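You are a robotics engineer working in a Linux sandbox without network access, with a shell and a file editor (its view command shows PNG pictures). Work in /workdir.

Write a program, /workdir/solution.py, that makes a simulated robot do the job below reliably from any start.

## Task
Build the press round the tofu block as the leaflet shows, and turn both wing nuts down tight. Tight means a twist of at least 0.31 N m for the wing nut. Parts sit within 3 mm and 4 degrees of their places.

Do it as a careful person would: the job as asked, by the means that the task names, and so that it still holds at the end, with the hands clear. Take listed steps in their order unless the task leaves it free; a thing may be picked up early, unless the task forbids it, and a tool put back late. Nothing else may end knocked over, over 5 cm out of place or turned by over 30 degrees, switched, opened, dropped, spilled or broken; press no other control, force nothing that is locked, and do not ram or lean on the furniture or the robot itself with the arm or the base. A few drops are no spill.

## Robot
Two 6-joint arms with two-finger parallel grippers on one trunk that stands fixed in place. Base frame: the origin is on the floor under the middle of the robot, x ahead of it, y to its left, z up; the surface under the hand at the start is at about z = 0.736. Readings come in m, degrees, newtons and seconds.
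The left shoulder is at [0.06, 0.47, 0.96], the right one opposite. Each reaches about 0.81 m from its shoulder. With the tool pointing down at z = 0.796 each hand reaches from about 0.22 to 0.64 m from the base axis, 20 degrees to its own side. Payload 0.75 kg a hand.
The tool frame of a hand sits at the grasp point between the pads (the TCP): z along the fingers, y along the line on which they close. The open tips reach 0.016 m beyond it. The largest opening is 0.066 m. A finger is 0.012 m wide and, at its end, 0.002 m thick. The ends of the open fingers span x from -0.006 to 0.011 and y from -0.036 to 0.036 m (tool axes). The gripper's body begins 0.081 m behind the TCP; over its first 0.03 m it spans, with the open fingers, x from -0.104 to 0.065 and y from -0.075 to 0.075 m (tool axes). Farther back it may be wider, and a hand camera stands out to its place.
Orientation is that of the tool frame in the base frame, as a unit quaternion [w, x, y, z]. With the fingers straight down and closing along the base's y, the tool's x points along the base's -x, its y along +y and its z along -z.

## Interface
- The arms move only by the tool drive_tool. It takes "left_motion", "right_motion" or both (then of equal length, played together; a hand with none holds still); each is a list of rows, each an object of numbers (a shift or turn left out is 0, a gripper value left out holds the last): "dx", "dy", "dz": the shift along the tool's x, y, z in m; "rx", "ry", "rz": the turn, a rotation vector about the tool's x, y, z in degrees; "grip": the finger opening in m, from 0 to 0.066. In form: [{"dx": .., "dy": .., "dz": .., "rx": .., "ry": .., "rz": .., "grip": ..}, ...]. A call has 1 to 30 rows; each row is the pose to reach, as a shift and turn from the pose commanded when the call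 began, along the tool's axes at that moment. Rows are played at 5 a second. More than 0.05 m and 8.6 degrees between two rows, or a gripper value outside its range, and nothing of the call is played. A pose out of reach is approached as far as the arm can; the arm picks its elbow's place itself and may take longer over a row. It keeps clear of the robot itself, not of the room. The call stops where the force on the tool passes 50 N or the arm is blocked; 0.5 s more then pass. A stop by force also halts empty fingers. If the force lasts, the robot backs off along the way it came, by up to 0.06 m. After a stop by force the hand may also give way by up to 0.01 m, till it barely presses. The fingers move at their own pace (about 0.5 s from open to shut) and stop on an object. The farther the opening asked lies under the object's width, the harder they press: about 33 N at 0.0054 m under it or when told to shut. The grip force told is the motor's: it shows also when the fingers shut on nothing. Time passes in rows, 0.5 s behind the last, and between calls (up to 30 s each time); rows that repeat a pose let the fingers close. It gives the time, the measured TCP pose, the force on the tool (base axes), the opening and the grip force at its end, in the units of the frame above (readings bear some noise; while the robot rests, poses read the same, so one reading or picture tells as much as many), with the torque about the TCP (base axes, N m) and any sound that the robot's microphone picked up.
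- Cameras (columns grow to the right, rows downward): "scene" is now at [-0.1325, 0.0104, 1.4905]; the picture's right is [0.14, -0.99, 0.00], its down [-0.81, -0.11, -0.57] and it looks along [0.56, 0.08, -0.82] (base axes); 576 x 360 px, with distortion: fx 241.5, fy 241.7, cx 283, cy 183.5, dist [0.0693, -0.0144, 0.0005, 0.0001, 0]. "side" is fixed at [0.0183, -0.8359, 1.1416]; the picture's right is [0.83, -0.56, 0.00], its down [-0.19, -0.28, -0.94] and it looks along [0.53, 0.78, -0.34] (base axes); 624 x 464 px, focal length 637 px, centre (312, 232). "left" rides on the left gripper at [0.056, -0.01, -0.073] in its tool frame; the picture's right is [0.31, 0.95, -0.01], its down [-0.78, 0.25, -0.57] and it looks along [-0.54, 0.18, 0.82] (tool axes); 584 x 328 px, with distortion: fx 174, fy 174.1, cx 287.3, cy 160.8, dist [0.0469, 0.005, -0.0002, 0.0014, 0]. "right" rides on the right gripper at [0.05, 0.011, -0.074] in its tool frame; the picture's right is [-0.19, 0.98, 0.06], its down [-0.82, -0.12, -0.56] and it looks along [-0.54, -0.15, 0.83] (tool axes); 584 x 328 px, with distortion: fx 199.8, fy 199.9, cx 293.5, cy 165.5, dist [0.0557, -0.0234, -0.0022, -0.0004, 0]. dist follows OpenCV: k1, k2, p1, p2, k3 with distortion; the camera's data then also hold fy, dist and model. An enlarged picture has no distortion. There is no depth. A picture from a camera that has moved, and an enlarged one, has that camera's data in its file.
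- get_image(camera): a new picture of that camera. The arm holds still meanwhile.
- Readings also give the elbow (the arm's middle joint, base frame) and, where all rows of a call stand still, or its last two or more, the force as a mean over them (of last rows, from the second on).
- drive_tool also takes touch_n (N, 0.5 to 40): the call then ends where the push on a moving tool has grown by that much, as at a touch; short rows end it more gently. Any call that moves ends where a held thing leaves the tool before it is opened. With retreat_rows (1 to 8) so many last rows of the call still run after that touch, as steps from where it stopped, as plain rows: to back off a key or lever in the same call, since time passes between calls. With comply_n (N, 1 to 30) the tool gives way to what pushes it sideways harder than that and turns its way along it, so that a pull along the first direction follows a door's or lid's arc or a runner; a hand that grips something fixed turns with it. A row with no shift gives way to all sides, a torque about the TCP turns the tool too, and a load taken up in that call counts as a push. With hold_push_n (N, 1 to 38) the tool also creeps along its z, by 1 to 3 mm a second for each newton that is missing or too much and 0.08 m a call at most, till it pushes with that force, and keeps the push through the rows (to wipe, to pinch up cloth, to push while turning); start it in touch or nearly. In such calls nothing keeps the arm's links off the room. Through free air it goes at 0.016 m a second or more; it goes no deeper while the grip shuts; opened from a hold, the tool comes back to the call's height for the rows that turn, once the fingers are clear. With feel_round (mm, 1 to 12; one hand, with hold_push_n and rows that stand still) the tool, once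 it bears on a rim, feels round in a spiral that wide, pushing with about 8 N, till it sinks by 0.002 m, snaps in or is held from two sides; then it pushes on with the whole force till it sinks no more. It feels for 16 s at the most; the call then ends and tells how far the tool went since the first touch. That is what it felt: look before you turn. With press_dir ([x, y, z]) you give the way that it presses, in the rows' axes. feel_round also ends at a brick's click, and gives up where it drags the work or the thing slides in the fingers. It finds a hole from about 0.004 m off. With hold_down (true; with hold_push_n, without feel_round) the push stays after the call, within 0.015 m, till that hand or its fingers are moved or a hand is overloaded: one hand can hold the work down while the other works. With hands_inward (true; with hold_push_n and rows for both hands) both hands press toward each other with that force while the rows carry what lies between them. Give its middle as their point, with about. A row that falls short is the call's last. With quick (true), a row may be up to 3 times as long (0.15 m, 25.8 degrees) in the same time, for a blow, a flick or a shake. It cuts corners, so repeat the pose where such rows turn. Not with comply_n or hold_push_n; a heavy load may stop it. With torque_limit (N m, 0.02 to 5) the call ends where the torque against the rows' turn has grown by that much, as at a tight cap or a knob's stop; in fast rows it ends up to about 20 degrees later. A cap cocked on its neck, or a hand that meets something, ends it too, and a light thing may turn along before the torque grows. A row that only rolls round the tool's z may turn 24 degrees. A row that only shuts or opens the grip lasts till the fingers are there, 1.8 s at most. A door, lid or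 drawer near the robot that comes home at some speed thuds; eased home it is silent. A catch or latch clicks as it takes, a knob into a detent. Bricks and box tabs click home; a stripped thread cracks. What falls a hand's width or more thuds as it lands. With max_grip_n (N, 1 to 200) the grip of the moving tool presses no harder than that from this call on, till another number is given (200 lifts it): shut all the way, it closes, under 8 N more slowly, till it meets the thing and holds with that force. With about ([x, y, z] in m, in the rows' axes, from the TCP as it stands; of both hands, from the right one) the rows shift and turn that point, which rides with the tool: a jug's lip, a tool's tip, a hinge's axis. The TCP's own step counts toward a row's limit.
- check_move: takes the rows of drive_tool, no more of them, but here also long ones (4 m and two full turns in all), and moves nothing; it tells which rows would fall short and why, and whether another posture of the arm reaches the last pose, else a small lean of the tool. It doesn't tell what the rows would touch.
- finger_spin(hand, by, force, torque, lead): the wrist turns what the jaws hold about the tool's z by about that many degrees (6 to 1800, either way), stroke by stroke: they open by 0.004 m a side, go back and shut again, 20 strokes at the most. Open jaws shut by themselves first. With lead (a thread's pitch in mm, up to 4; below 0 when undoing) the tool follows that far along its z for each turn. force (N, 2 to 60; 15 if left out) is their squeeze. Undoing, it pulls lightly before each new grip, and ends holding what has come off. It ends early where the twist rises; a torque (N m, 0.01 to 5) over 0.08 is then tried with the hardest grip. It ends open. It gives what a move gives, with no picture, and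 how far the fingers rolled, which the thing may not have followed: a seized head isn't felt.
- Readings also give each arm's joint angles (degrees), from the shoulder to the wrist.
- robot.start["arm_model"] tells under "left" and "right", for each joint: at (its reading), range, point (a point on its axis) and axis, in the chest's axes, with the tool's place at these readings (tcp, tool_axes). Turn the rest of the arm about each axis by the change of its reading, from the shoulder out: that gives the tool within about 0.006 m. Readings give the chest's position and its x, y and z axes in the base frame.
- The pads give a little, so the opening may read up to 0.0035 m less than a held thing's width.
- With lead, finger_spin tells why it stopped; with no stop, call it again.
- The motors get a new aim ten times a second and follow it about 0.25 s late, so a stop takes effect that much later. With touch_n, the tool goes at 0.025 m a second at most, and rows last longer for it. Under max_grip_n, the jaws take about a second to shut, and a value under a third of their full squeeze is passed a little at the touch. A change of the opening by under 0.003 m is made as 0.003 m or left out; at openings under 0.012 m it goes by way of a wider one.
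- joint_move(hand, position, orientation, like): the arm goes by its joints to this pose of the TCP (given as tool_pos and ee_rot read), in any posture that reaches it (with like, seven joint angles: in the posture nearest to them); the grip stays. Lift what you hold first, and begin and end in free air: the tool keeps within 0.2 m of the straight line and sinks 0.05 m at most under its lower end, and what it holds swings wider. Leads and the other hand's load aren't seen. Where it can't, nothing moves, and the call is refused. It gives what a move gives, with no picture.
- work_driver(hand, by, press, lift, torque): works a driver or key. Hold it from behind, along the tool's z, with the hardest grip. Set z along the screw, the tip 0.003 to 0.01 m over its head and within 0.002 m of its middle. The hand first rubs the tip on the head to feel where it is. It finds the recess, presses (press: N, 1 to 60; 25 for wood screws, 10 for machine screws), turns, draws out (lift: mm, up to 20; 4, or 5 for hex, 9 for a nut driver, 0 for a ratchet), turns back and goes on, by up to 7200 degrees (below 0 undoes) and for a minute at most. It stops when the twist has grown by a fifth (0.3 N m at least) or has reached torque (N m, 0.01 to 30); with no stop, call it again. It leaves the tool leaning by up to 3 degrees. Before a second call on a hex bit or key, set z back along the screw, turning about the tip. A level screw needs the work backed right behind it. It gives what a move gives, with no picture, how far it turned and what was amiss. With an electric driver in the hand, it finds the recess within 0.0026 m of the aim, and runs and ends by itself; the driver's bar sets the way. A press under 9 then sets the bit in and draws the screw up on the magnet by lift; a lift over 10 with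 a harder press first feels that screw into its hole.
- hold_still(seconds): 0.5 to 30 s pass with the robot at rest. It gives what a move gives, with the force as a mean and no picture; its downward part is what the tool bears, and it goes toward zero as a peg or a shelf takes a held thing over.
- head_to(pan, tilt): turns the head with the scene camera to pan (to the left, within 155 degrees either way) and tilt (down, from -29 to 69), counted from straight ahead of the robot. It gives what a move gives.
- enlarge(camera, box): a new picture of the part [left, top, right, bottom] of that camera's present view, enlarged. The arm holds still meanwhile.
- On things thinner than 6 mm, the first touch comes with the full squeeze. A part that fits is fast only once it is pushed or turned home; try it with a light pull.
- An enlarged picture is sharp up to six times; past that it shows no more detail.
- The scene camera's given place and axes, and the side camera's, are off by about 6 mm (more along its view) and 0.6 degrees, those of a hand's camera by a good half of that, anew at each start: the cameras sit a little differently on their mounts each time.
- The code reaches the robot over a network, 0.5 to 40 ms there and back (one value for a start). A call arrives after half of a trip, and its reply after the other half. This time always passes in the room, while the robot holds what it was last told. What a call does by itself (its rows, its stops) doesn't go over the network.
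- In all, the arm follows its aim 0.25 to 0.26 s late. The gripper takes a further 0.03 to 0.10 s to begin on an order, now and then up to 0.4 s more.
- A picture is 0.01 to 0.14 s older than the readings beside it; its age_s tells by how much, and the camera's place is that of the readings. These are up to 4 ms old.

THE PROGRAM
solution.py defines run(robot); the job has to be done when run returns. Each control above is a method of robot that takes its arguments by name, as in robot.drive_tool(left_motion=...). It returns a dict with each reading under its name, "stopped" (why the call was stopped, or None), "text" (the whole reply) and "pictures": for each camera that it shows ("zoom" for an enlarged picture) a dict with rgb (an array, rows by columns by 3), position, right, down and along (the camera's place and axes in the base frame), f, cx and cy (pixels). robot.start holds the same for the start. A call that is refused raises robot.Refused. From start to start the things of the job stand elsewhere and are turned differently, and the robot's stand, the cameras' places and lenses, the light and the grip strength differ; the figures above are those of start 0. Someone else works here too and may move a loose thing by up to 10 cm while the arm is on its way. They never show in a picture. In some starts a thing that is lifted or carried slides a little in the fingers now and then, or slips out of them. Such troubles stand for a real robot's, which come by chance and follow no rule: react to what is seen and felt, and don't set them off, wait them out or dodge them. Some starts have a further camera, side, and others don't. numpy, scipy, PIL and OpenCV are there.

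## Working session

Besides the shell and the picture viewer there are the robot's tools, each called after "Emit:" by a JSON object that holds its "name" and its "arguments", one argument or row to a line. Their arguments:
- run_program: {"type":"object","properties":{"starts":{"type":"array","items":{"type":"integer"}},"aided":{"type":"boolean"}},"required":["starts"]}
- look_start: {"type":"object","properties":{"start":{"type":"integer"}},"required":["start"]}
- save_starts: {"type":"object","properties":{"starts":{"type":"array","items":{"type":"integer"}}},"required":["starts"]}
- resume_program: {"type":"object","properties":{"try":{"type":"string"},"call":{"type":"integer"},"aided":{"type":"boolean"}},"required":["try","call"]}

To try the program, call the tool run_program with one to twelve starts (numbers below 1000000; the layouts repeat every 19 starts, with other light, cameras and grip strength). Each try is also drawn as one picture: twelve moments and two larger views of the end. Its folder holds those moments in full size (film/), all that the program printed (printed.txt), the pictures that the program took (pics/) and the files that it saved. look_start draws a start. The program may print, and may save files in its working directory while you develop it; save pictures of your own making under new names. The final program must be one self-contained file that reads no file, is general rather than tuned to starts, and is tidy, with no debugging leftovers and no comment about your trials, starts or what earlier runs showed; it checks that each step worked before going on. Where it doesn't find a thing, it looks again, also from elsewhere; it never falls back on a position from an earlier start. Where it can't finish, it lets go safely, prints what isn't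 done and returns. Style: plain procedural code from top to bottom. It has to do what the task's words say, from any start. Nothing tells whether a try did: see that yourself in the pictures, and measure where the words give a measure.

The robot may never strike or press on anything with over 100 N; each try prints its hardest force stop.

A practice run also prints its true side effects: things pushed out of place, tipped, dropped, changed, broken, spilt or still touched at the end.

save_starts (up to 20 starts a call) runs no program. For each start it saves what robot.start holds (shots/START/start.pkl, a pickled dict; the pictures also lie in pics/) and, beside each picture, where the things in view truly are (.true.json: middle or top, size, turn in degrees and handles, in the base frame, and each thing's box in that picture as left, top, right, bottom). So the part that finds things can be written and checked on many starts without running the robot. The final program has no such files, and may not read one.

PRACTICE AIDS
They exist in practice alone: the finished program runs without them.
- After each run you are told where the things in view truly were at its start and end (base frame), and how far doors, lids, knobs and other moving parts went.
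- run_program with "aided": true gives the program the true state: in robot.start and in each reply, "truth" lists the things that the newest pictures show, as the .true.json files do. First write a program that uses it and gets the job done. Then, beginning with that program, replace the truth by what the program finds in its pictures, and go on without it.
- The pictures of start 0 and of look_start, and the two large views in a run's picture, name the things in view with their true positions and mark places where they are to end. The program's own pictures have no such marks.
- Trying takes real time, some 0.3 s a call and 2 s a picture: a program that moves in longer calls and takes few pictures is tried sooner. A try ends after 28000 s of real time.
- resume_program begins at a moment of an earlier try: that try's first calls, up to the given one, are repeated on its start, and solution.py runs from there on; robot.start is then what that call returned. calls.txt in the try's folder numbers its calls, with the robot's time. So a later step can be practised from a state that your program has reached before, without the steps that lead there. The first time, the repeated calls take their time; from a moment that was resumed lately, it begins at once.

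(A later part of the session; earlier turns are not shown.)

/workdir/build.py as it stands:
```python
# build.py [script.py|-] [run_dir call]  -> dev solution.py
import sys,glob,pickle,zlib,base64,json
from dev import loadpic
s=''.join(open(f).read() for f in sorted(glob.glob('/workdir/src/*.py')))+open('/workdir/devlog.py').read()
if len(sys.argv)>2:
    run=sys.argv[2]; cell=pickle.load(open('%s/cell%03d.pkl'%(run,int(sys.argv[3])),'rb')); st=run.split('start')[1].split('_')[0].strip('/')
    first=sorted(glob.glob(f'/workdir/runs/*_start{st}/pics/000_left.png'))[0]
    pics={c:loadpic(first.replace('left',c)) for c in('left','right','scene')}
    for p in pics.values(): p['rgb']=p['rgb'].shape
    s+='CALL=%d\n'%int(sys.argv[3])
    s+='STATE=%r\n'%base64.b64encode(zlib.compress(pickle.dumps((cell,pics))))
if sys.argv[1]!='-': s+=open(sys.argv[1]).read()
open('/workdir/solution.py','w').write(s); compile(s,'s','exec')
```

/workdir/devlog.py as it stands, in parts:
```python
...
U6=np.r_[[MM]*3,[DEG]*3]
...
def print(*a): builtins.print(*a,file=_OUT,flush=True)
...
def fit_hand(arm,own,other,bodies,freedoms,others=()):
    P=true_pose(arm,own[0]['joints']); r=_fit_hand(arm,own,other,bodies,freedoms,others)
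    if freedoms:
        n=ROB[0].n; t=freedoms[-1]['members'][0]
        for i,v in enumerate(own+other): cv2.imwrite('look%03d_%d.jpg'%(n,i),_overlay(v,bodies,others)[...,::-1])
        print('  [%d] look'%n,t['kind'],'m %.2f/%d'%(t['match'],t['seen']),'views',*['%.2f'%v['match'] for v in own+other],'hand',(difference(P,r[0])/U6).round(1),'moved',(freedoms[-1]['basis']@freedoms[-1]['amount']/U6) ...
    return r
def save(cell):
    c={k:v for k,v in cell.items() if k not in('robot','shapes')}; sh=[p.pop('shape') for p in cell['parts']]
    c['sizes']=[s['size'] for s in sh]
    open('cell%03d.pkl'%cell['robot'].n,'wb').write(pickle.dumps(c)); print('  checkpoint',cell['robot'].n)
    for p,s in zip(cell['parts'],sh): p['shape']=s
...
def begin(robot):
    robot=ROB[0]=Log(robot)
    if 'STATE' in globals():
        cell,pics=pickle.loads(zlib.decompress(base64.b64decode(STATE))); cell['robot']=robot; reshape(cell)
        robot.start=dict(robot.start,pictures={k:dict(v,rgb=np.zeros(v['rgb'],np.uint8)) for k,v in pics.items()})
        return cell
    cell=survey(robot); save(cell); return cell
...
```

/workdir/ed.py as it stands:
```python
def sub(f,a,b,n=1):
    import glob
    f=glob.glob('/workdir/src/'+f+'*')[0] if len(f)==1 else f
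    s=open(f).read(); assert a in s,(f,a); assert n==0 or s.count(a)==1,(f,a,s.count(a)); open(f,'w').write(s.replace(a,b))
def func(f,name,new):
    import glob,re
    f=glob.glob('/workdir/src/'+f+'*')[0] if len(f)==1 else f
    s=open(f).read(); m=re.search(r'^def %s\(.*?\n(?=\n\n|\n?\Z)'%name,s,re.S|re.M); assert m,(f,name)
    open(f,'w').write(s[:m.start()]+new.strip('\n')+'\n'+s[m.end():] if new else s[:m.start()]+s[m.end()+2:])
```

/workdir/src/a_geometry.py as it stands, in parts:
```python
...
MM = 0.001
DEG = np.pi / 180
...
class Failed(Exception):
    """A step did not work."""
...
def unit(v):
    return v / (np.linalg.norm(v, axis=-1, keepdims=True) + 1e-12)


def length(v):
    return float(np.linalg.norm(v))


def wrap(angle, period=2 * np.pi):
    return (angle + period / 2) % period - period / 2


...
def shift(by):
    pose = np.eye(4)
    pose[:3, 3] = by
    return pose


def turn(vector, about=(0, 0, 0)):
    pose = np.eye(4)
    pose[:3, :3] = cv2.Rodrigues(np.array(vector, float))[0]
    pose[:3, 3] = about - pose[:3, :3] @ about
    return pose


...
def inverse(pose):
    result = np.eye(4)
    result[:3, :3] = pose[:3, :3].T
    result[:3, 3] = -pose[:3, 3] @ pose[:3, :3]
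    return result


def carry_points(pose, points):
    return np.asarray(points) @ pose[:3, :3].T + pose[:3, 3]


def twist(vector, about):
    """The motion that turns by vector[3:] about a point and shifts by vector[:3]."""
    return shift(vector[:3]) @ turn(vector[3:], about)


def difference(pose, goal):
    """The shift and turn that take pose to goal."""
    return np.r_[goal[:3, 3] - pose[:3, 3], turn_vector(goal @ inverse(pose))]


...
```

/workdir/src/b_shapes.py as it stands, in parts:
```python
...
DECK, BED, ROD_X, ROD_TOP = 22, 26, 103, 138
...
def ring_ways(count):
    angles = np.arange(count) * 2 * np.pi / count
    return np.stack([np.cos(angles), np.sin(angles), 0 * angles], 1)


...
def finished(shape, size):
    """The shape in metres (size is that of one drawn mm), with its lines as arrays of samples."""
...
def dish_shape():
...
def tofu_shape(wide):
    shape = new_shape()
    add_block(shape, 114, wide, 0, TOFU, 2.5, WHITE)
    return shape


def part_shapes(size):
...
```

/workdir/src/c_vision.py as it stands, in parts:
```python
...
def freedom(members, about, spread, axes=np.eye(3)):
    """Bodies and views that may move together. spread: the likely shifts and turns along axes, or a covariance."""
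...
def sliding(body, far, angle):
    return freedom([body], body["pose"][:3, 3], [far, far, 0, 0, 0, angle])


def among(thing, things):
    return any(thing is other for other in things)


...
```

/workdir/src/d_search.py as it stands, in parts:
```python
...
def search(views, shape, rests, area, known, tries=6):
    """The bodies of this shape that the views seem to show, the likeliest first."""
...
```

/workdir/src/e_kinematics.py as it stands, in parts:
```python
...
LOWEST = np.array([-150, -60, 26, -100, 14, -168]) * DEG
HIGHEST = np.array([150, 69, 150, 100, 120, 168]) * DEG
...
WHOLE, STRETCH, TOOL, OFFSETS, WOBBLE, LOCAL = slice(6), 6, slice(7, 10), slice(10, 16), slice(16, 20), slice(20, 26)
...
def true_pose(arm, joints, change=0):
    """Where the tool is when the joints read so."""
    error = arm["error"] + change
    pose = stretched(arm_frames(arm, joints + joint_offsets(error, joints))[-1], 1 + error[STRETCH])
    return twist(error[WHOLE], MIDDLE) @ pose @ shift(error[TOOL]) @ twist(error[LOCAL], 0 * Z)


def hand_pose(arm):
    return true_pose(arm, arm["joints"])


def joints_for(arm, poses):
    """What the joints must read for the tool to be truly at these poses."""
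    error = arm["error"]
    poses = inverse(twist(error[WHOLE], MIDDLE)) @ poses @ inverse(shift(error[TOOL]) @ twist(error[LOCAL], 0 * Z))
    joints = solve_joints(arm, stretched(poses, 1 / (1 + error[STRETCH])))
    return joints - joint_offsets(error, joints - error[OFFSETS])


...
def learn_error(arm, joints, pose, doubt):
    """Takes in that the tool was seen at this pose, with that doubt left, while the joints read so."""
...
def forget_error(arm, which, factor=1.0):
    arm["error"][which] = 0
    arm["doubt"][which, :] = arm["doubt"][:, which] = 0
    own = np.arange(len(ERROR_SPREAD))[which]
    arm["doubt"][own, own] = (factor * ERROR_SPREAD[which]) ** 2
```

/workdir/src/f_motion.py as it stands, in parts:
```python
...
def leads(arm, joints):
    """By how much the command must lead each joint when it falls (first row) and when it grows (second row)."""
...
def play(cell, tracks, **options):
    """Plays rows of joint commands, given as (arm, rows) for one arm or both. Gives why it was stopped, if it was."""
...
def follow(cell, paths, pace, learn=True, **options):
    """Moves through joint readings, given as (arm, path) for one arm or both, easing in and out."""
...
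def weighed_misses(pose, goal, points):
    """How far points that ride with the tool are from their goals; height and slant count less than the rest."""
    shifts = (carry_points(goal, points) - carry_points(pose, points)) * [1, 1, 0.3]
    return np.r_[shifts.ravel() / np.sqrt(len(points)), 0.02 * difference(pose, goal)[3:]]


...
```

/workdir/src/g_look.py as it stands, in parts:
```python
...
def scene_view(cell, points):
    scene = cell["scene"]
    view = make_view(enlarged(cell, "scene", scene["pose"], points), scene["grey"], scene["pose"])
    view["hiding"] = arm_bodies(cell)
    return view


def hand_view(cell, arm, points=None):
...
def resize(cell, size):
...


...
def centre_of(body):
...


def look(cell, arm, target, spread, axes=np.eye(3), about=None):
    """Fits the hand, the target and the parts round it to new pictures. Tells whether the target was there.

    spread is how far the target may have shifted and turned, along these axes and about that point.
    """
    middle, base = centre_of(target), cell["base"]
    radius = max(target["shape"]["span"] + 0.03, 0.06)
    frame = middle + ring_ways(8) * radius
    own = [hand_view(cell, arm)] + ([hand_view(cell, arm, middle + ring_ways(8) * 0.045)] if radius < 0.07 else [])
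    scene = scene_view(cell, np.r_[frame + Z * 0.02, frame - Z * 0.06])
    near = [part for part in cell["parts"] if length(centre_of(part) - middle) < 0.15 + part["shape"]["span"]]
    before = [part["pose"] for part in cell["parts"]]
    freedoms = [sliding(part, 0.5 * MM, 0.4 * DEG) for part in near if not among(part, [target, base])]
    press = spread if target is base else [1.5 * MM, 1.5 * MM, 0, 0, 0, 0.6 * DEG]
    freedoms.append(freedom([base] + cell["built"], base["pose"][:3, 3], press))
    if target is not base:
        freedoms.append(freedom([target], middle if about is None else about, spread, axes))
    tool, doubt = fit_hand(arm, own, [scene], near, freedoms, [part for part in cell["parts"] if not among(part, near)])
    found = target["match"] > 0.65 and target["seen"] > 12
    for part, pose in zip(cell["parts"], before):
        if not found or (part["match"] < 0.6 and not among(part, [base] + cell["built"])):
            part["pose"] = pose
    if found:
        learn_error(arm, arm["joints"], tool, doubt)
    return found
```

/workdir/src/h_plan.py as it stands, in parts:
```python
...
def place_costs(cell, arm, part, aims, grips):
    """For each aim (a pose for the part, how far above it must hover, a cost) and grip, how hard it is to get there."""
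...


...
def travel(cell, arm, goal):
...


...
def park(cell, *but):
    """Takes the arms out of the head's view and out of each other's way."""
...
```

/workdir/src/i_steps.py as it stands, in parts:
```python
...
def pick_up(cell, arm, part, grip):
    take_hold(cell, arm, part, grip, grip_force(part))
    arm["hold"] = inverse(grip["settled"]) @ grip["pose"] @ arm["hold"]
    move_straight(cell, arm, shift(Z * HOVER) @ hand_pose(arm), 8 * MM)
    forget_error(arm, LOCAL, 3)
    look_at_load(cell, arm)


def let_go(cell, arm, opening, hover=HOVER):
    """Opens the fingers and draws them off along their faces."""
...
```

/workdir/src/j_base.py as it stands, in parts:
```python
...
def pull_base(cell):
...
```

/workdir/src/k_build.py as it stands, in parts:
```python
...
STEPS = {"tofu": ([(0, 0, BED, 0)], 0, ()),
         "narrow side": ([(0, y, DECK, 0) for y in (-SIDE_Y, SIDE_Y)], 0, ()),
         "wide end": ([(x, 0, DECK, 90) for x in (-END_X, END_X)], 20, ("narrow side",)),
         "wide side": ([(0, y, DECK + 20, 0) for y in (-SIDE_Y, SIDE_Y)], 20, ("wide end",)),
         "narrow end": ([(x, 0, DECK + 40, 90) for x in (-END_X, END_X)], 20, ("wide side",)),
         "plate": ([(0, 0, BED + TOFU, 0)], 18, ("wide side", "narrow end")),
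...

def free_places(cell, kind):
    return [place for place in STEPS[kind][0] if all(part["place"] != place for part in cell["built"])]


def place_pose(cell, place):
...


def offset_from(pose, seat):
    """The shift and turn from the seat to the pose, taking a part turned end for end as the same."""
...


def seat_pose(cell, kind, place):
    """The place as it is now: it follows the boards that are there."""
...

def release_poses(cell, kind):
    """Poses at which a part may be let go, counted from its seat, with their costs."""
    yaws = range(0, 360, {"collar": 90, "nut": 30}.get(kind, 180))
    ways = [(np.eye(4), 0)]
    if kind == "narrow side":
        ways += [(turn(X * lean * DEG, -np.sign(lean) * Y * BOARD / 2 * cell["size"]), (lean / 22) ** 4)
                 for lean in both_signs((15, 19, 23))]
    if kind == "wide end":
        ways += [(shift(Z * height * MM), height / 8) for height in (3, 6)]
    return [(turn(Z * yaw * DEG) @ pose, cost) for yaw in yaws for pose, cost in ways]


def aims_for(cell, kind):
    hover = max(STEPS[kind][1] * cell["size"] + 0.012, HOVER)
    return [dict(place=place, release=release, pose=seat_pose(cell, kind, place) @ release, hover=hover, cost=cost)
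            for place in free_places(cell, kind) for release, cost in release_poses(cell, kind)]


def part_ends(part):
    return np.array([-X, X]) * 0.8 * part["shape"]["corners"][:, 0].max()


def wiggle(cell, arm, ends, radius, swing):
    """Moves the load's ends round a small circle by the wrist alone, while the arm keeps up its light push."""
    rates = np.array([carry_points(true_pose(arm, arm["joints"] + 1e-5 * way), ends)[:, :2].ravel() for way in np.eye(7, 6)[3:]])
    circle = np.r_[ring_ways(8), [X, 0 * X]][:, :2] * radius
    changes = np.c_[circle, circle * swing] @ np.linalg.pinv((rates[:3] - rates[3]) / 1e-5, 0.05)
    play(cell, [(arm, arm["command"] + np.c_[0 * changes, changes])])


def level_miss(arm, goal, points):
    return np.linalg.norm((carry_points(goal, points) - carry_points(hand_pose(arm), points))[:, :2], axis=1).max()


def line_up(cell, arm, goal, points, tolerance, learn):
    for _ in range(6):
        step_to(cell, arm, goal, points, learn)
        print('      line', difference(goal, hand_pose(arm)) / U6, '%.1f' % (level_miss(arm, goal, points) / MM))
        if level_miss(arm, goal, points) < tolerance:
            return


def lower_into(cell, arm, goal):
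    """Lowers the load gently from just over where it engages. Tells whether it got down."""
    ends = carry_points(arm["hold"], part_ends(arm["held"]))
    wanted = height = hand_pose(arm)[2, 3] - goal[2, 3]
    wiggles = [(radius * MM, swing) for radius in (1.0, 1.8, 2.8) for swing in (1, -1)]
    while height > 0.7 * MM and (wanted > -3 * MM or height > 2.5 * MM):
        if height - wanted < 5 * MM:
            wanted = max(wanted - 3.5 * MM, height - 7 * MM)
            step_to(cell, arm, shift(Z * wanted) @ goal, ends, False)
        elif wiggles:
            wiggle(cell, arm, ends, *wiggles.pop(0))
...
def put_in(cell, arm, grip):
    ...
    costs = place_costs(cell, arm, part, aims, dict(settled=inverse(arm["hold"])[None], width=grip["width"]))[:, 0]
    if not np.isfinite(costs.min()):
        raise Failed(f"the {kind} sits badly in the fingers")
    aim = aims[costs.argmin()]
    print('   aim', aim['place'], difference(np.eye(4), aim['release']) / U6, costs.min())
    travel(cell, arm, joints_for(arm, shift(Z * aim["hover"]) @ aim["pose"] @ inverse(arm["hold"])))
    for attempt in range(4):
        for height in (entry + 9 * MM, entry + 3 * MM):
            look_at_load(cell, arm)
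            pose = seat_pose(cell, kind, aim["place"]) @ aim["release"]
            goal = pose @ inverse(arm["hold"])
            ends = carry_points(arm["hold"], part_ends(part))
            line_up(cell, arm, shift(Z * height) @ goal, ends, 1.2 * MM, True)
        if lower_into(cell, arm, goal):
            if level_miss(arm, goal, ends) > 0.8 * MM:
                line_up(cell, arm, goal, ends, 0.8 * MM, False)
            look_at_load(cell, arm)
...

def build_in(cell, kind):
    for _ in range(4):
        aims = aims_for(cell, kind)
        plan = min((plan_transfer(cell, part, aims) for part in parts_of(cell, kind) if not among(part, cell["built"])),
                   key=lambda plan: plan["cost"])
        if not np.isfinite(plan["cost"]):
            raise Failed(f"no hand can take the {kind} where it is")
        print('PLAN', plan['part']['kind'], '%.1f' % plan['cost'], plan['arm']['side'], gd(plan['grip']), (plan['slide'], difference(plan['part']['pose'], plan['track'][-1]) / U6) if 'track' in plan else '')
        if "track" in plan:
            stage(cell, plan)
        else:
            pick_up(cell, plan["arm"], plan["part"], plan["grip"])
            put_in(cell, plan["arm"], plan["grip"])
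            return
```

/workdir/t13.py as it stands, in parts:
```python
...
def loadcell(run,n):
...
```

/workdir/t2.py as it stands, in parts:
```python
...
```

View /tmp/m.png

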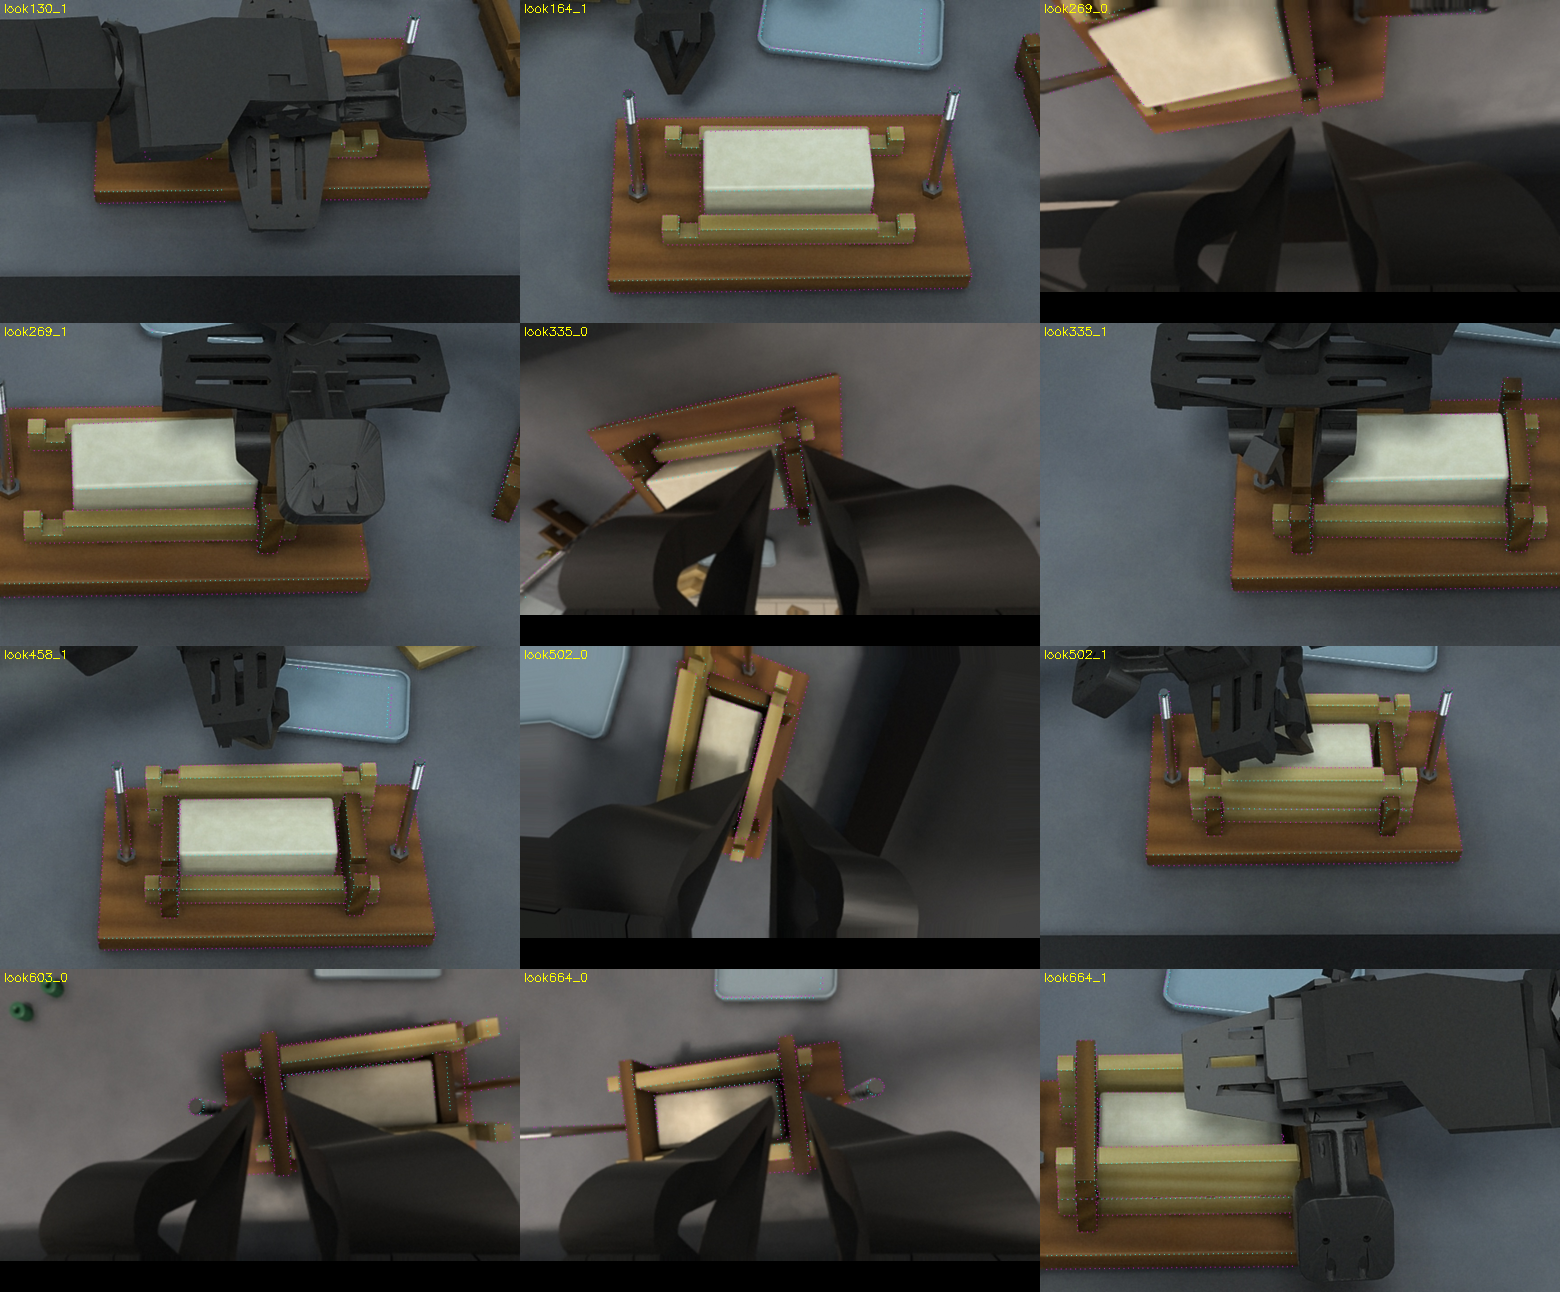

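```bash
cd /workdir && cat > t16.py <<'E'
from t13 import *
np.set_printoptions(precision=1,suppress=True,linewidth=250,sign=' ')
run=glob.glob('runs/'+sys.argv[1]+'*')[0]
for f in sorted(glob.glob(run+'/cell*.pkl')):
    c=loadcell(run,int(f[-7:-4])); print(f[-7:-4],*[(offset_from(p['pose'],place_pose(c,p['place']))/U6)[[0,1,2,5]] for p in c['built'][:5]])
E
python3 t16.py 018; awk '/checkpoint 664/,/checkpoint 784/' runs/018_start0/out.txt | grep -v line | cut -c1-150 | head -70
```

```text
  checkpoint 664
PLAN plate 1.1 right at [ 0.  0. 23.] tilt -12 lean -7 w25 o41 
  [668] look plate m 0.98/242 views 0.97 0.90 hand [ 0.   0.2 -0.4  0.   0.   0. ] moved [-0.2 -0.3  0.   0.   0.  -0.4]
   pick miss [-0.4  0.4 -0.1 -0.1 -0.2 -0.1] opening 24.9 of 24.752432558345582
  [675] look plate m 0.94/222 views 0.90 0.90 hand [ 0.  -0.2  0.1 -0.1  0.  -0.1] moved [-1.4 -0.3  0.  -0.4 -0.2 -0. ]
   aim (0, 0, 66, 0) [  0.   0.   0.   0.   0. 180.] 0.0
  [678] look plate m 0.83/280 views 0.79 0.94 hand [ 0.   0.1 -0.2 -0.   0.  -0. ] moved [ 0.   0.3 -0.1 -0.1  0.3 -0.1]
  [683] look plate m 0.80/278 views 0.85 0.93 hand [-0.   0.   0.1 -0.  -0.  -0. ] moved [-0.  -0.  -0.   0.   0.1  0. ]
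      lower 17.2 6 [-1.1 -1.3 17.2 -0.6  0.5  0.1]
      lower 13.7 6 [ 0.4  0.8 16.1  0.   0.1  0.3]
      lower 10.2 6 [ 0.4  1.8 14.4  0.4 -0.1  0. ]
      lower 7.4 6 [ 0.2  1.9 14.3  0.5 -0.1 -0. ]
      lower 7.4 5 [ 0.4  1.6 13.8  0.5  0.1 -0.4]
      lower 7.4 4 [-0.1  1.5 13.3  0.5  0.2 -0.6]
      lower 7.4 3 [-0.6  1.5 13.6  0.4  0.1 -0.6]
      lower 7.4 2 [-1.   1.4 13.4  0.3  0.5 -0.9]
      lower 7.4 1 [-0.7  1.8 13.4  0.2  0.2 -0.6]
      lower 7.4 0 [-1.  -0.5  7.2 -0.5  0.4 -0.9]
      lower 3.9 0 [-0.5 -0.9  5.  -0.3  0.1 -0.1]
      lower 0.4 0 [ 0.7  1.   2.4  0.2 -0.3  0.1]
      lower -3.1 0 [ 0.6  2.   0.2  0.3 -0.4  0.1]
  [702] look plate m 0.82/227 views 0.88 0.96 hand [-0.1  0.   0.  -0.   0.  -0. ] moved [-0.1 -0.7  1.   0.3  5.2 -0.1]
   down [-2.  -0.9  2.8  0.3  5.2  0. ]
  [704] look plate m 0.83/229 views 0.87 0.96 hand [-0.  0.  0. -0.  0. -0.] moved [ 0. -0.  0. -0.  0. -0.]
  [708] look plate m 0.83/264 views 0.88 0.94 hand [-0.  0. -0.  0. -0. -0.] moved [ 0.  -0.  -0.  -0.1 -0.2 -0.1]
      lower 18.3 6 [ 1.1  0.  18.1 -0.1 -0.1 -0. ]
      lower 14.8 6 [ 1.4  0.5 16.5  0.  -0.1  0. ]
      lower 11.3 6 [ 1.4  1.3 14.3  0.1 -0.1  0.2]
      lower 7.8 6 [-1.2 -1.5  6.4 -0.4  0.4 -0. ]
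      lower 4.3 6 [ 0.2 -0.2  4.   0.1  0.1  0.2]
      lower 0.8 6 [-0.3 -0.6  1.  -0.2  0.3  0.2]
      lower -2.7 6 [ 0.7  0.8 -0.4  0.2  0.   0. ]
  [726] look plate m 0.82/192 views 0.91 0.96 hand [ 0.  0.  0.  0. -0. -0.] moved [-0.  -0.1  0.1  0.2  0.3  0.2]
   down [-0.1 -0.1  0.4  0.3  0.3  0.2]
  [730] look plate m 0.99/226 views 0.87 0.96 hand [-0.   0.   0.2 -0.1  0.  -0.1] moved [-0.  -0.1 -0.  -0.1 -0.3  0.2]
   PLACED plate [0.3 0.  0.3 0.2 0.1 0. ]
   took 120
  checkpoint 730
PLAN bar 9.3 left at [-21.   0.  12.] tilt -34 lean -22 w29 o45 (np.True_, array([-85.9,  45.6,   0. ,   0. ,   0. ,   0. ]))
  [734] look bar m 0.99/186 views 1.00 0.99 hand [-0.3  0.1 -0.3 -0.   0.   0. ] moved [-0.2 -0.1  0.   0.   0.   0. ]
   pick miss [-0.5  0.2 -0.5 -0.2 -0.2 -0.4] opening 32.099999999999994 of 28.877837984736512
  [743] look bar m 1.00/185 views 1.00 0.99 hand [ 0.2  0.4 -0.2 -0.   0.  -0.1] moved [-0.5  0.   0.   0.   0.   0.9]
PLAN bar 0.1 left at [0. 0. 5.] tilt -12 lean -0 w29 o55 
  [746] look bar m 1.00/231 views 0.97 0.99 hand [-0.2 -0.1  0.1 -0.   0.   0. ] moved [ 0.   0.1  0.   0.   0.  -0. ]
   pick miss [-0.3  1.  -1.4  0.  -0.   0.1] opening 27.900000000000002 of 28.877837984736512
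  [753] look bar m 0.99/216 views 0.99 0.99 hand [ 0.4  0.2  0.  -0.1 -0.   0.1] moved [ 1.  -0.8 -0.1 -0.1 -0.9  0.1]
   aim (0, 0, 100, 0) [0. 0. 0. 0. 0. 0.] 0.04099638628539472
  [757] look bar m 0.99/228 views 0.98 0.97 hand [-0.1 -0.3  0.4 -0.1 -0.  -0. ] moved [ 0.   0.7 -0.1 -0.2 -0.3 -0.1]
  [762] look bar m 0.98/229 views 0.98 0.97 hand [ 0.   0.1  0.  -0.  -0.  -0. ] moved [-0.  -0.3 -0.1  0.1 -0.   0. ]
      lower 38.8 6 [ 1.3 -0.  37.3 -0.1  0.3 -0. ]
      lower 35.3 6 [ 0.4 -0.4 35.8 -0.1  0.1  0.1]
      lower 31.8 6 [-0.1 -0.3 34.1 -0.1  0.  -0. ]
      lower 28.3 6 [-1.4  0.5 28.1  0.4  0.1 -0.2]
      lower 24.8 6 [-0.7  1.1 24.7  0.5  0.3 -0.3]
      lower 21.3 6 [ 0.6 -0.1 21.8 -0.2  0.   0. ]
      lower 17.8 6 [ 0.4  0.2 18.3 -0.1  0.1  0. ]
      lower 14.3 6 [-0.2  1.2 14.2  0.5  0.5 -0. ]
      lower 10.8 6 [ 0.4 -0.6 12.8 -0.1  0.2 -0.2]
      lower 7.3 6 [ 0.4 -0.3 10.2 -0.3  0.1 -0. ]
      lower 3.8 6 [-1.1  1.3  1.4  0.5  0.9 -0. ]
      lower 0.3 6 [ 0.1 -1.   0.7  0.  -0.   0.1]
      lower -3.2 6 [-0.  -0.8  0.8 -0.2 -0.2 -0.2]
  [780] look bar m 0.96/214 views 0.92 0.94 hand [-0.1  0.  -0.2 -0.  -0.   0. ] moved [-0.   0.1  0.2  0.  -0.2  0.1]
   down [ 0.4  0.  -0.6  0.1 -0.6  0. ]
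  [784] look bar m 0.99/225 views 0.95 0.93 hand [ 0.2 -0.2  0.  -0.   0.2 -0.1] moved [ 0.1  0.1  1.  -0.1 -0.8 -0.1]
   PLACED bar [ 0.7  0.   0.4 -0.  -1.4 -0.1]
   took 67
  checkpoint 784Traceback (most recent call last):
  File "/workdir/t16.py", line 5, in <module>
    c=loadcell(run,int(f[-7:-4])); print(f[-7:-4],*[(offset_from(p['pose'],place_pose(c,p['place']))/U6)[[0,1,2,5]] for p in c['built'][:5]])
  File "/workdir/t13.py", line 4, in loadcell
    c=pickle.load(open('%s/cell%03d.pkl'%(run,n),'rb')); resize(c,c['size']); return c
                                                         ~~~~~~^^^^^^^^^^^^^
  File "SRC", line 1011, in resize
KeyError: 'dish'
```

```bash
cd /workdir && python3 - <<'E'
from ed import *
sub('t13.py',"resize(c,c['size']); return c","""c['shapes']=part_shapes(c['size'])
    for p,s in zip(c['parts'],c['sizes']): p['shape']=finished(dish_shape(),s) if p['kind']=='dish' else c['shapes'][p['kind']]
    return c""")
E
python3 t16.py 018
```

```text
Traceback (most recent call last):
  File "/workdir/t16.py", line 5, in <module>
    c=loadcell(run,int(f[-7:-4])); print(f[-7:-4],*[(offset_from(p['pose'],place_pose(c,p['place']))/U6)[[0,1,2,5]] for p in c['built'][:5]])
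                                                                                                     ^^
NameError: name 'U6' is not defined
```

```bash
cd /workdir && echo "U6=np.r_[[MM]*3,[DEG]*3]" >> sim.py && python3 t16.py 018
```

```text
130 [ 0.1 -0.4 -0.4 -0.3] [-1.6  0.3  0.7 -0.3]
164 [-0.2 -0.1 -0.4  0. ] [-1.3  0.2  0.7 -0.5] [ 2.9 -0.5  0.3 -1.1]
269 [-0.9  2.8 -0.4  1.2] [ 0.8  5.2  0.7 -0. ] [ 1.7  4.2  0.3 -0.3] [ 1.3  4.9  4.5 -1.3]
335 [-0.3  6.8 -0.4  0.2] [-0.5 11.   0.7 -1.3] [ 0.2  8.5  0.3 -1. ] [-1.6 11.1  4.5 -1.3] [ 1.7 10.1 -0.1 -1.5]
458 [-0.5  5.6 -0.4 -0.2] [ 0.   3.1  0.7 -0.8] [ 0.2  2.   0.3 -1. ] [-1.1  2.7  4.5 -0.5] [ 1.5  2.6 -0.1 -0.7]
502 [-0.5  2.9 -0.4 -0.4] [-0.1  1.5  0.7 -1.3] [ 0.1  1.9  0.3 -1. ] [-3.   2.2  4.5 -0.2] [ 1.4  2.7 -0.1  0.2]
603 [-0.2  2.7 -0.4 -0.5] [ 0.9 -1.7  0.7 -0. ] [ 0.9  1.9  0.3 -0.7] [-0.6  0.3  4.5 -1.1] [ 1.7  3.  -0.1  0.9]
664 [ 0.1  3.2 -0.4 -1.1] [ 0.9  1.3  0.7  0.2] [ 1.3  1.6  0.3 -0.2] [-0.8  1.6  4.5 -1. ] [ 1.8  1.7 -0.1  0.4]
730 [ 0.1  1.8 -0.4 -0.9] [ 0.6  1.   0.7 -0.1] [ 0.8  0.2  0.3 -0.4] [-1.8  1.   4.5 -0.9] [ 1.4  1.7 -0.1  0.4]
784 [ 0.1  2.3 -0.4 -0.9] [ 0.5  1.   0.7 -0.1] [ 0.9 -0.   0.3 -0.5] [-0.2  1.3  4.5 -0.4] [ 1.3  2.  -0.1  0.5]
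823 [-0.1  2.5 -0.4 -1. ] [ 0.4  1.   0.7 -0. ] [ 0.9  0.6  0.3 -0.1] [ 0.   1.5  4.5 -0.2] [ 1.   0.8 -0.1 -0.4]
867 [-0.1  2.5 -0.4 -1. ] [ 0.8  0.9  0.7 -0. ] [ 1.   0.4  0.3 -0. ] [-1.4  1.7  4.5 -0.1] [ 1.   0.8 -0.1 -0.4]
```

```bash
cd /workdir && python3 - <<'E'
from ed import *
func('f','step_to','''
def step_to(cell, arm, goal, points, in_air=True):
    """A short, exact move of points that ride with the tool. Stiff joints stay still where the wrist can make up."""
    joints = joints_for(arm, goal)
    joints[5] = arm["joints"][5] + wrap(joints[5] - arm["joints"][5])
    limited = np.clip(joints, LOWEST - 0.7 * DEG, HIGHEST + 0.7 * DEG)
    still = abs(limited - arm["joints"]) < np.r_[(0.15, 0.07, 0.7) if in_air else (0.4, 0.07, 1.5), 0, 0, 0] * DEG
    free = ~still & (limited == joints)
    joints = np.where(still, arm["joints"], limited)
    misses = [weighed_misses(true_pose(arm, joints + 1e-5 * way), goal, points) for way in np.eye(7, 6)]
    joints[free] += np.linalg.lstsq((misses[6] - np.array(misses[:6])[free]).T / 1e-5, misses[6])[0]
    return follow(cell, [(arm, [joints])], 4 * MM, in_air)


def level_misses(arm, goal, points, change=0):
    return (carry_points(goal, points) - carry_points(true_pose(arm, arm["joints"] + change), points))[:, :2]


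def steer(cell, arm, goal, points, keep, radius=0.0):
    """Brings points that ride with the tool over their goals by the wrist alone, by way of a circle if it has a radius.

    keep is the share of the wrist's present strain that is kept up against friction.
    """
    misses = np.array([level_misses(arm, goal, points, 1e-5 * way).ravel() for way in np.eye(7, 6)[3:]])
    circle = np.r_[ring_ways(10 if radius else 1) * radius, np.zeros((2, 3))][:, :2]
    changes = (misses[3] + np.tile(circle, len(points))) @ np.linalg.pinv((misses[3] - misses[:3]) / 1e-5, 0.05)
    strain = np.clip(arm["command"] - arm["joints"], -DEG, DEG)
    wrist = arm["joints"] + keep * strain + (1 - keep) * leads(arm, arm["joints"]).mean(0)
    play(cell, [(arm, np.r_[arm["command"][:3], wrist[3:]] + np.c_[0 * changes, changes])])


def centre(cell, arm, goal, points, tolerance, keep):
    for _ in range(8):
        print('      centre', difference(goal, hand_pose(arm)) / U6, '%.1f' % (np.linalg.norm(level_misses(arm, goal, points), axis=1).max() / MM))
        if np.linalg.norm(level_misses(arm, goal, points), axis=1).max() < tolerance:
            return
        steer(cell, arm, goal, points, keep)


def height_over(arm, goal, points):
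    return (carry_points(hand_pose(arm), points) - carry_points(goal, points))[:, 2].mean()


def line_up(cell, arm, goal, points, tolerance, in_air=True):
    for _ in range(3):
        step_to(cell, arm, goal, points, in_air)
        if -1.5 * MM < height_over(arm, goal, points) < 2.5 * MM:
            break
    centre(cell, arm, goal, points, tolerance, 0.5)


def sink(cell, arm, goal, points, lowest_height=0.5 * MM):
    """Goes down till the points are that high over their goals or meet a light resistance. Gives their height."""
    wanted = height = height_over(arm, goal, points)
    while height > lowest_height and height - wanted < 3 * MM:
        wanted = min(wanted, height) - 2.5 * MM
        step_to(cell, arm, shift(Z * wanted) @ goal, points, False)
        height = height_over(arm, goal, points)
        print('      sink %.1f' % (wanted / MM), difference(goal, hand_pose(arm)) / U6)
    return height
''')
func('g','look','''
def look(cell, arm, target, spread, axes=np.eye(3), about=None):
    """Fits the hand, the target and the parts round it to new pictures. Tells whether the target was there.

    spread is how far the target is likely to have shifted and turned, along these axes and about that point.
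    """
    middle, base = centre_of(target), cell["base"]
    radius = max(target["shape"]["span"] + 0.03, 0.06)
    frame = middle + ring_ways(8) * radius
    own = [hand_view(cell, arm)] + ([hand_view(cell, arm, middle + ring_ways(8) * 0.045)] if radius < 0.07 else [])
    scene = scene_view(cell, np.r_[frame + Z * 0.02, frame - Z * 0.06])
    near = [part for part in cell["parts"] if length(centre_of(part) - middle) < 0.15 + part["shape"]["span"]]
    press, before = [base] + cell["built"], [part["pose"] for part in cell["parts"]]
    best = dict(match=0.62, poses=before)
    for factor in (1, 4):
        freedoms = [sliding(part, 0.5 * MM, 0.4 * DEG) for part in near if not among(part, [target, base])]
        if target is not base:
            freedoms.append(freedom(press, base["pose"][:3, 3], [1.5 * MM, 1.5 * MM, 0, 0, 0, 0.6 * DEG]))
        freedoms.append(freedom(press if target is base else [target], middle if about is None else about,
                                factor * np.array(spread), axes))
        hand = fit_hand(arm, own, [scene], near, freedoms, [part for part in cell["parts"] if not among(part, near)])
        if target["match"] > best["match"] + 0.05 and target["seen"] > 12:
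            best = dict(match=target["match"], hand=hand, poses=[
                part["pose"] if part["match"] > 0.6 or among(part, press) else pose
                for part, pose in zip(cell["parts"], before)])
        set_poses(cell["parts"], before)
        if best["match"] > 0.88:
            break
    set_poses(cell["parts"], best["poses"])
    if "hand" in best:
        learn_error(arm, arm["joints"], *best["hand"])
    return "hand" in best
''')
sub('g','def look(cell','''def set_poses(bodies, poses):
    for body, pose in zip(bodies, poses):
        body["pose"] = pose


def look(cell''')
func('i','look_at_load','''
def look_at_load(cell, arm, factor=1):
    """Sees how the load sits in the fingers now; factor widens the search."""
    part, tool = arm["held"], hand_pose(arm)
    if part["kind"] == "tofu":
        part["shape"] = finished(tofu_shape(np.clip(arm["opening"] / cell["size"], 40, 50)), cell["size"])
    part["pose"] = tool @ arm["hold"]
    spread = factor * np.r_[1.5 * MM, 0.5 * MM, 1.5 * MM, 1 * DEG, 2.5 * DEG, 0.7 * DEG]
    if arm["opening"] < 1.5 * MM or not look(cell, arm, part, spread, tool[:3, :3], carry_points(tool, Z * 0.012)):
        raise Failed(f"the {part['kind']} is not seen in the fingers")
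    arm["hold"] = inverse(hand_pose(arm)) @ part["pose"]
''')
sub('i','''    forget_error(arm, LOCAL, 3)
    look_at_load(cell, arm)''','''    forget_error(arm, LOCAL, 3)
    look_at_load(cell, arm, 2)''')
s=open('src/k_build.py').read()
s=s[:s.index('def release_poses')]+'''def aims_for(cell, kind):
    """The ways in which a part may be put into a free place, each with a cost."""
    turns = [turn(Z * yaw * DEG) for yaw in range(0, 360, {"collar": 90, "nut": 30}.get(kind, 180))]
    return [dict(place=place, turn=yaw, pose=place_pose(cell, place) @ yaw, hover=approach(cell, kind, place)[0, 2], cost=0)
            for place in free_places(cell, kind) for yaw in turns]


def approach(cell, kind, place):
    """The shifts from a place at which a part stops on its way in. The lowest boards come down wide of the tofu."""
    entry = STEPS[kind][1]
    outward = cell["base"]["pose"][:3, :3] @ unit(np.r_[place[:2], 0])
    stops = [(52, 9), (entry + 10, 5)] if place[2] == DECK else [(entry + 18, 0), (entry + 9, 0)]
    return np.array(stops + [(entry + 3, 0)]) @ [Z, outward] * cell["size"]


def part_ends(part):
    return np.array([-X, X]) * 0.8 * part["shape"]["corners"][:, 0].max()


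def load_ends(arm):
    return carry_points(arm["hold"], part_ends(arm["held"]))


def lower_into(cell, arm, pose, height):
    """Lowers the load to that height over the pose. Where it catches, it is rubbed round, lifted and tried again."""
    goal, ends = pose @ inverse(arm["hold"]), load_ends(arm)
    aim = goal
    for offset in np.r_[np.zeros((3, 3)), ring_ways(6)[[0, 3, 1, 4, 2, 5]] * 1.3 * MM, [0 * Z]]:
        caught = sink(cell, arm, aim, ends, height + 0.5 * MM)
        if caught < height + 2.5 * MM:
            return True
        steer(cell, arm, goal, ends, 0, 1.5 * MM)
        print('      rub', difference(goal, hand_pose(arm)) / U6)
        if height_over(arm, goal, ends) > caught - 1.5 * MM:
            aim = shift(offset) @ goal
            line_up(cell, arm, shift(Z * (caught + 2.5 * MM)) @ aim, ends, 0.8 * MM, False)
    return False


def best_aim(cell, arm, width):
    part = arm["held"]
    aims = aims_for(cell, part["kind"])
    costs = place_costs(cell, arm, part, aims, dict(settled=inverse(arm["hold"])[None], width=width))[:, 0]
    if not np.isfinite(costs.min()):
        raise Failed(f"the {part['kind']} sits badly in the fingers")
    if part["kind"] == "nut":
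        costs += [0.5 * joints_for(arm, aim["pose"] @ inverse(arm["hold"]))[5] for aim in aims]
    print('   aim', aims[costs.argmin()]['place'], costs.min())
    return aims[costs.argmin()]


def bring_over(cell, arm, aim, stops):
    """Takes the load to one stop over its seat after the other, by sight."""
    for stop in stops:
        look_at_load(cell, arm)
        seat = seat_pose(cell, arm["held"]["kind"], aim["place"]) @ aim["turn"]
        line_up(cell, arm, shift(stop) @ seat @ inverse(arm["hold"]), load_ends(arm),
                0.7 * MM + 0.15 * length(stop - stops[-1]))
    return seat


def settle(cell, arm, aim, opening):
    """Slides the load, which rests on its seat, exactly into its place and lets go. Checks that it sits there."""
    part = arm["held"]
    kind = part["kind"]
    if kind in TOLERANCES:
        look_at_load(cell, arm)
        goal = place_pose(cell, aim["place"]) @ aim["turn"] @ inverse(arm["hold"])
        centre(cell, arm, goal, load_ends(arm), 0.45 * TOLERANCES[kind], 1)
    let_go(cell, arm, opening, 0.055)
    if not look(cell, arm, part, np.r_[[1.5 * MM] * 3, 2 * DEG, DEG, DEG], part["pose"][:3, :3]):
        raise Failed(f"the {kind} is not in its place")
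    place = place_pose(cell, aim["place"])
    offset = offset_from(part["pose"], place)
    print('   PLACED', kind, offset / U6)
    if carry_points(part["pose"], part_ends(part))[:, 2].max() > place[2, 3] + 3 * MM or length(offset[:3]) > 8 * MM:
        raise Failed(f"the {kind} does not sit down in its place")
    part.update(place=aim["place"], pose=twist(offset * [1, 1, 0, 0, 0, 1], place[:3, 3]) @ place)


def put_in(cell, arm, grip):
    part = arm["held"]
    aim = best_aim(cell, arm, grip["width"])
    stops = approach(cell, part["kind"], aim["place"])
    travel(cell, arm, joints_for(arm, shift(stops[0]) @ aim["pose"] @ inverse(arm["hold"])))
    for _ in range(2):
        if lower_into(cell, arm, bring_over(cell, arm, aim, stops[1:]), 5.5 * MM):
            place = place_pose(cell, aim["place"]) @ aim["turn"]
            centre(cell, arm, place @ inverse(arm["hold"]), load_ends(arm), 1.2 * MM, 0.5)
            if lower_into(cell, arm, place, 0):
                settle(cell, arm, aim, grip["width"] + 5 * MM)
                cell["built"].append(part)
                return
    raise Failed(f"the {part['kind']} does not go into its place")


'''+s[s.index('def build_in'):]
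s=s.replace('''

def free_places''','''TOLERANCES = {"tofu": 1.8 * MM, "narrow side": 1.3 * MM, "wide end": 2 * MM}


def free_places''',1)
open('src/k_build.py','w').write(s)
sub('devlog.py','def save(cell):\n','''def truth(cell):
    if 'truth' not in cell['robot'].start: return
    T=cell['robot'].get_image(camera='scene')['truth']; b=[t for t in T if t['name']=='press base']
    if b: print('   TRUE base',b[0]['centre'],b[0]['yaw'],*['|'+''.join(w[0] for w in t['name'].split()[:2])+' %d %d %d'%tuple(((np.array(t['centre'])-b[0]['centre'])/MM).round()) for t in T if t is not b[0] and length((np.array(t['centre'])-b[0]['centre'])[:2])<.125])
def save(cell):
    truth(cell)
''')
E
cat > /tmp/s.py <<'E'
def run(robot):
    cell=begin(robot)
    if 'STATE' not in globals(): pull_base(cell); park(cell); save(cell)
    for kind in list(STEPS)[:8]:
        while free_places(cell,kind):
            t0=time.time(); build_in(cell,kind); park(cell); print('   took %.0f'%(time.time()-t0)); save(cell)
E
python3 build.py /tmp/s.py
```

```text
(no output)
```

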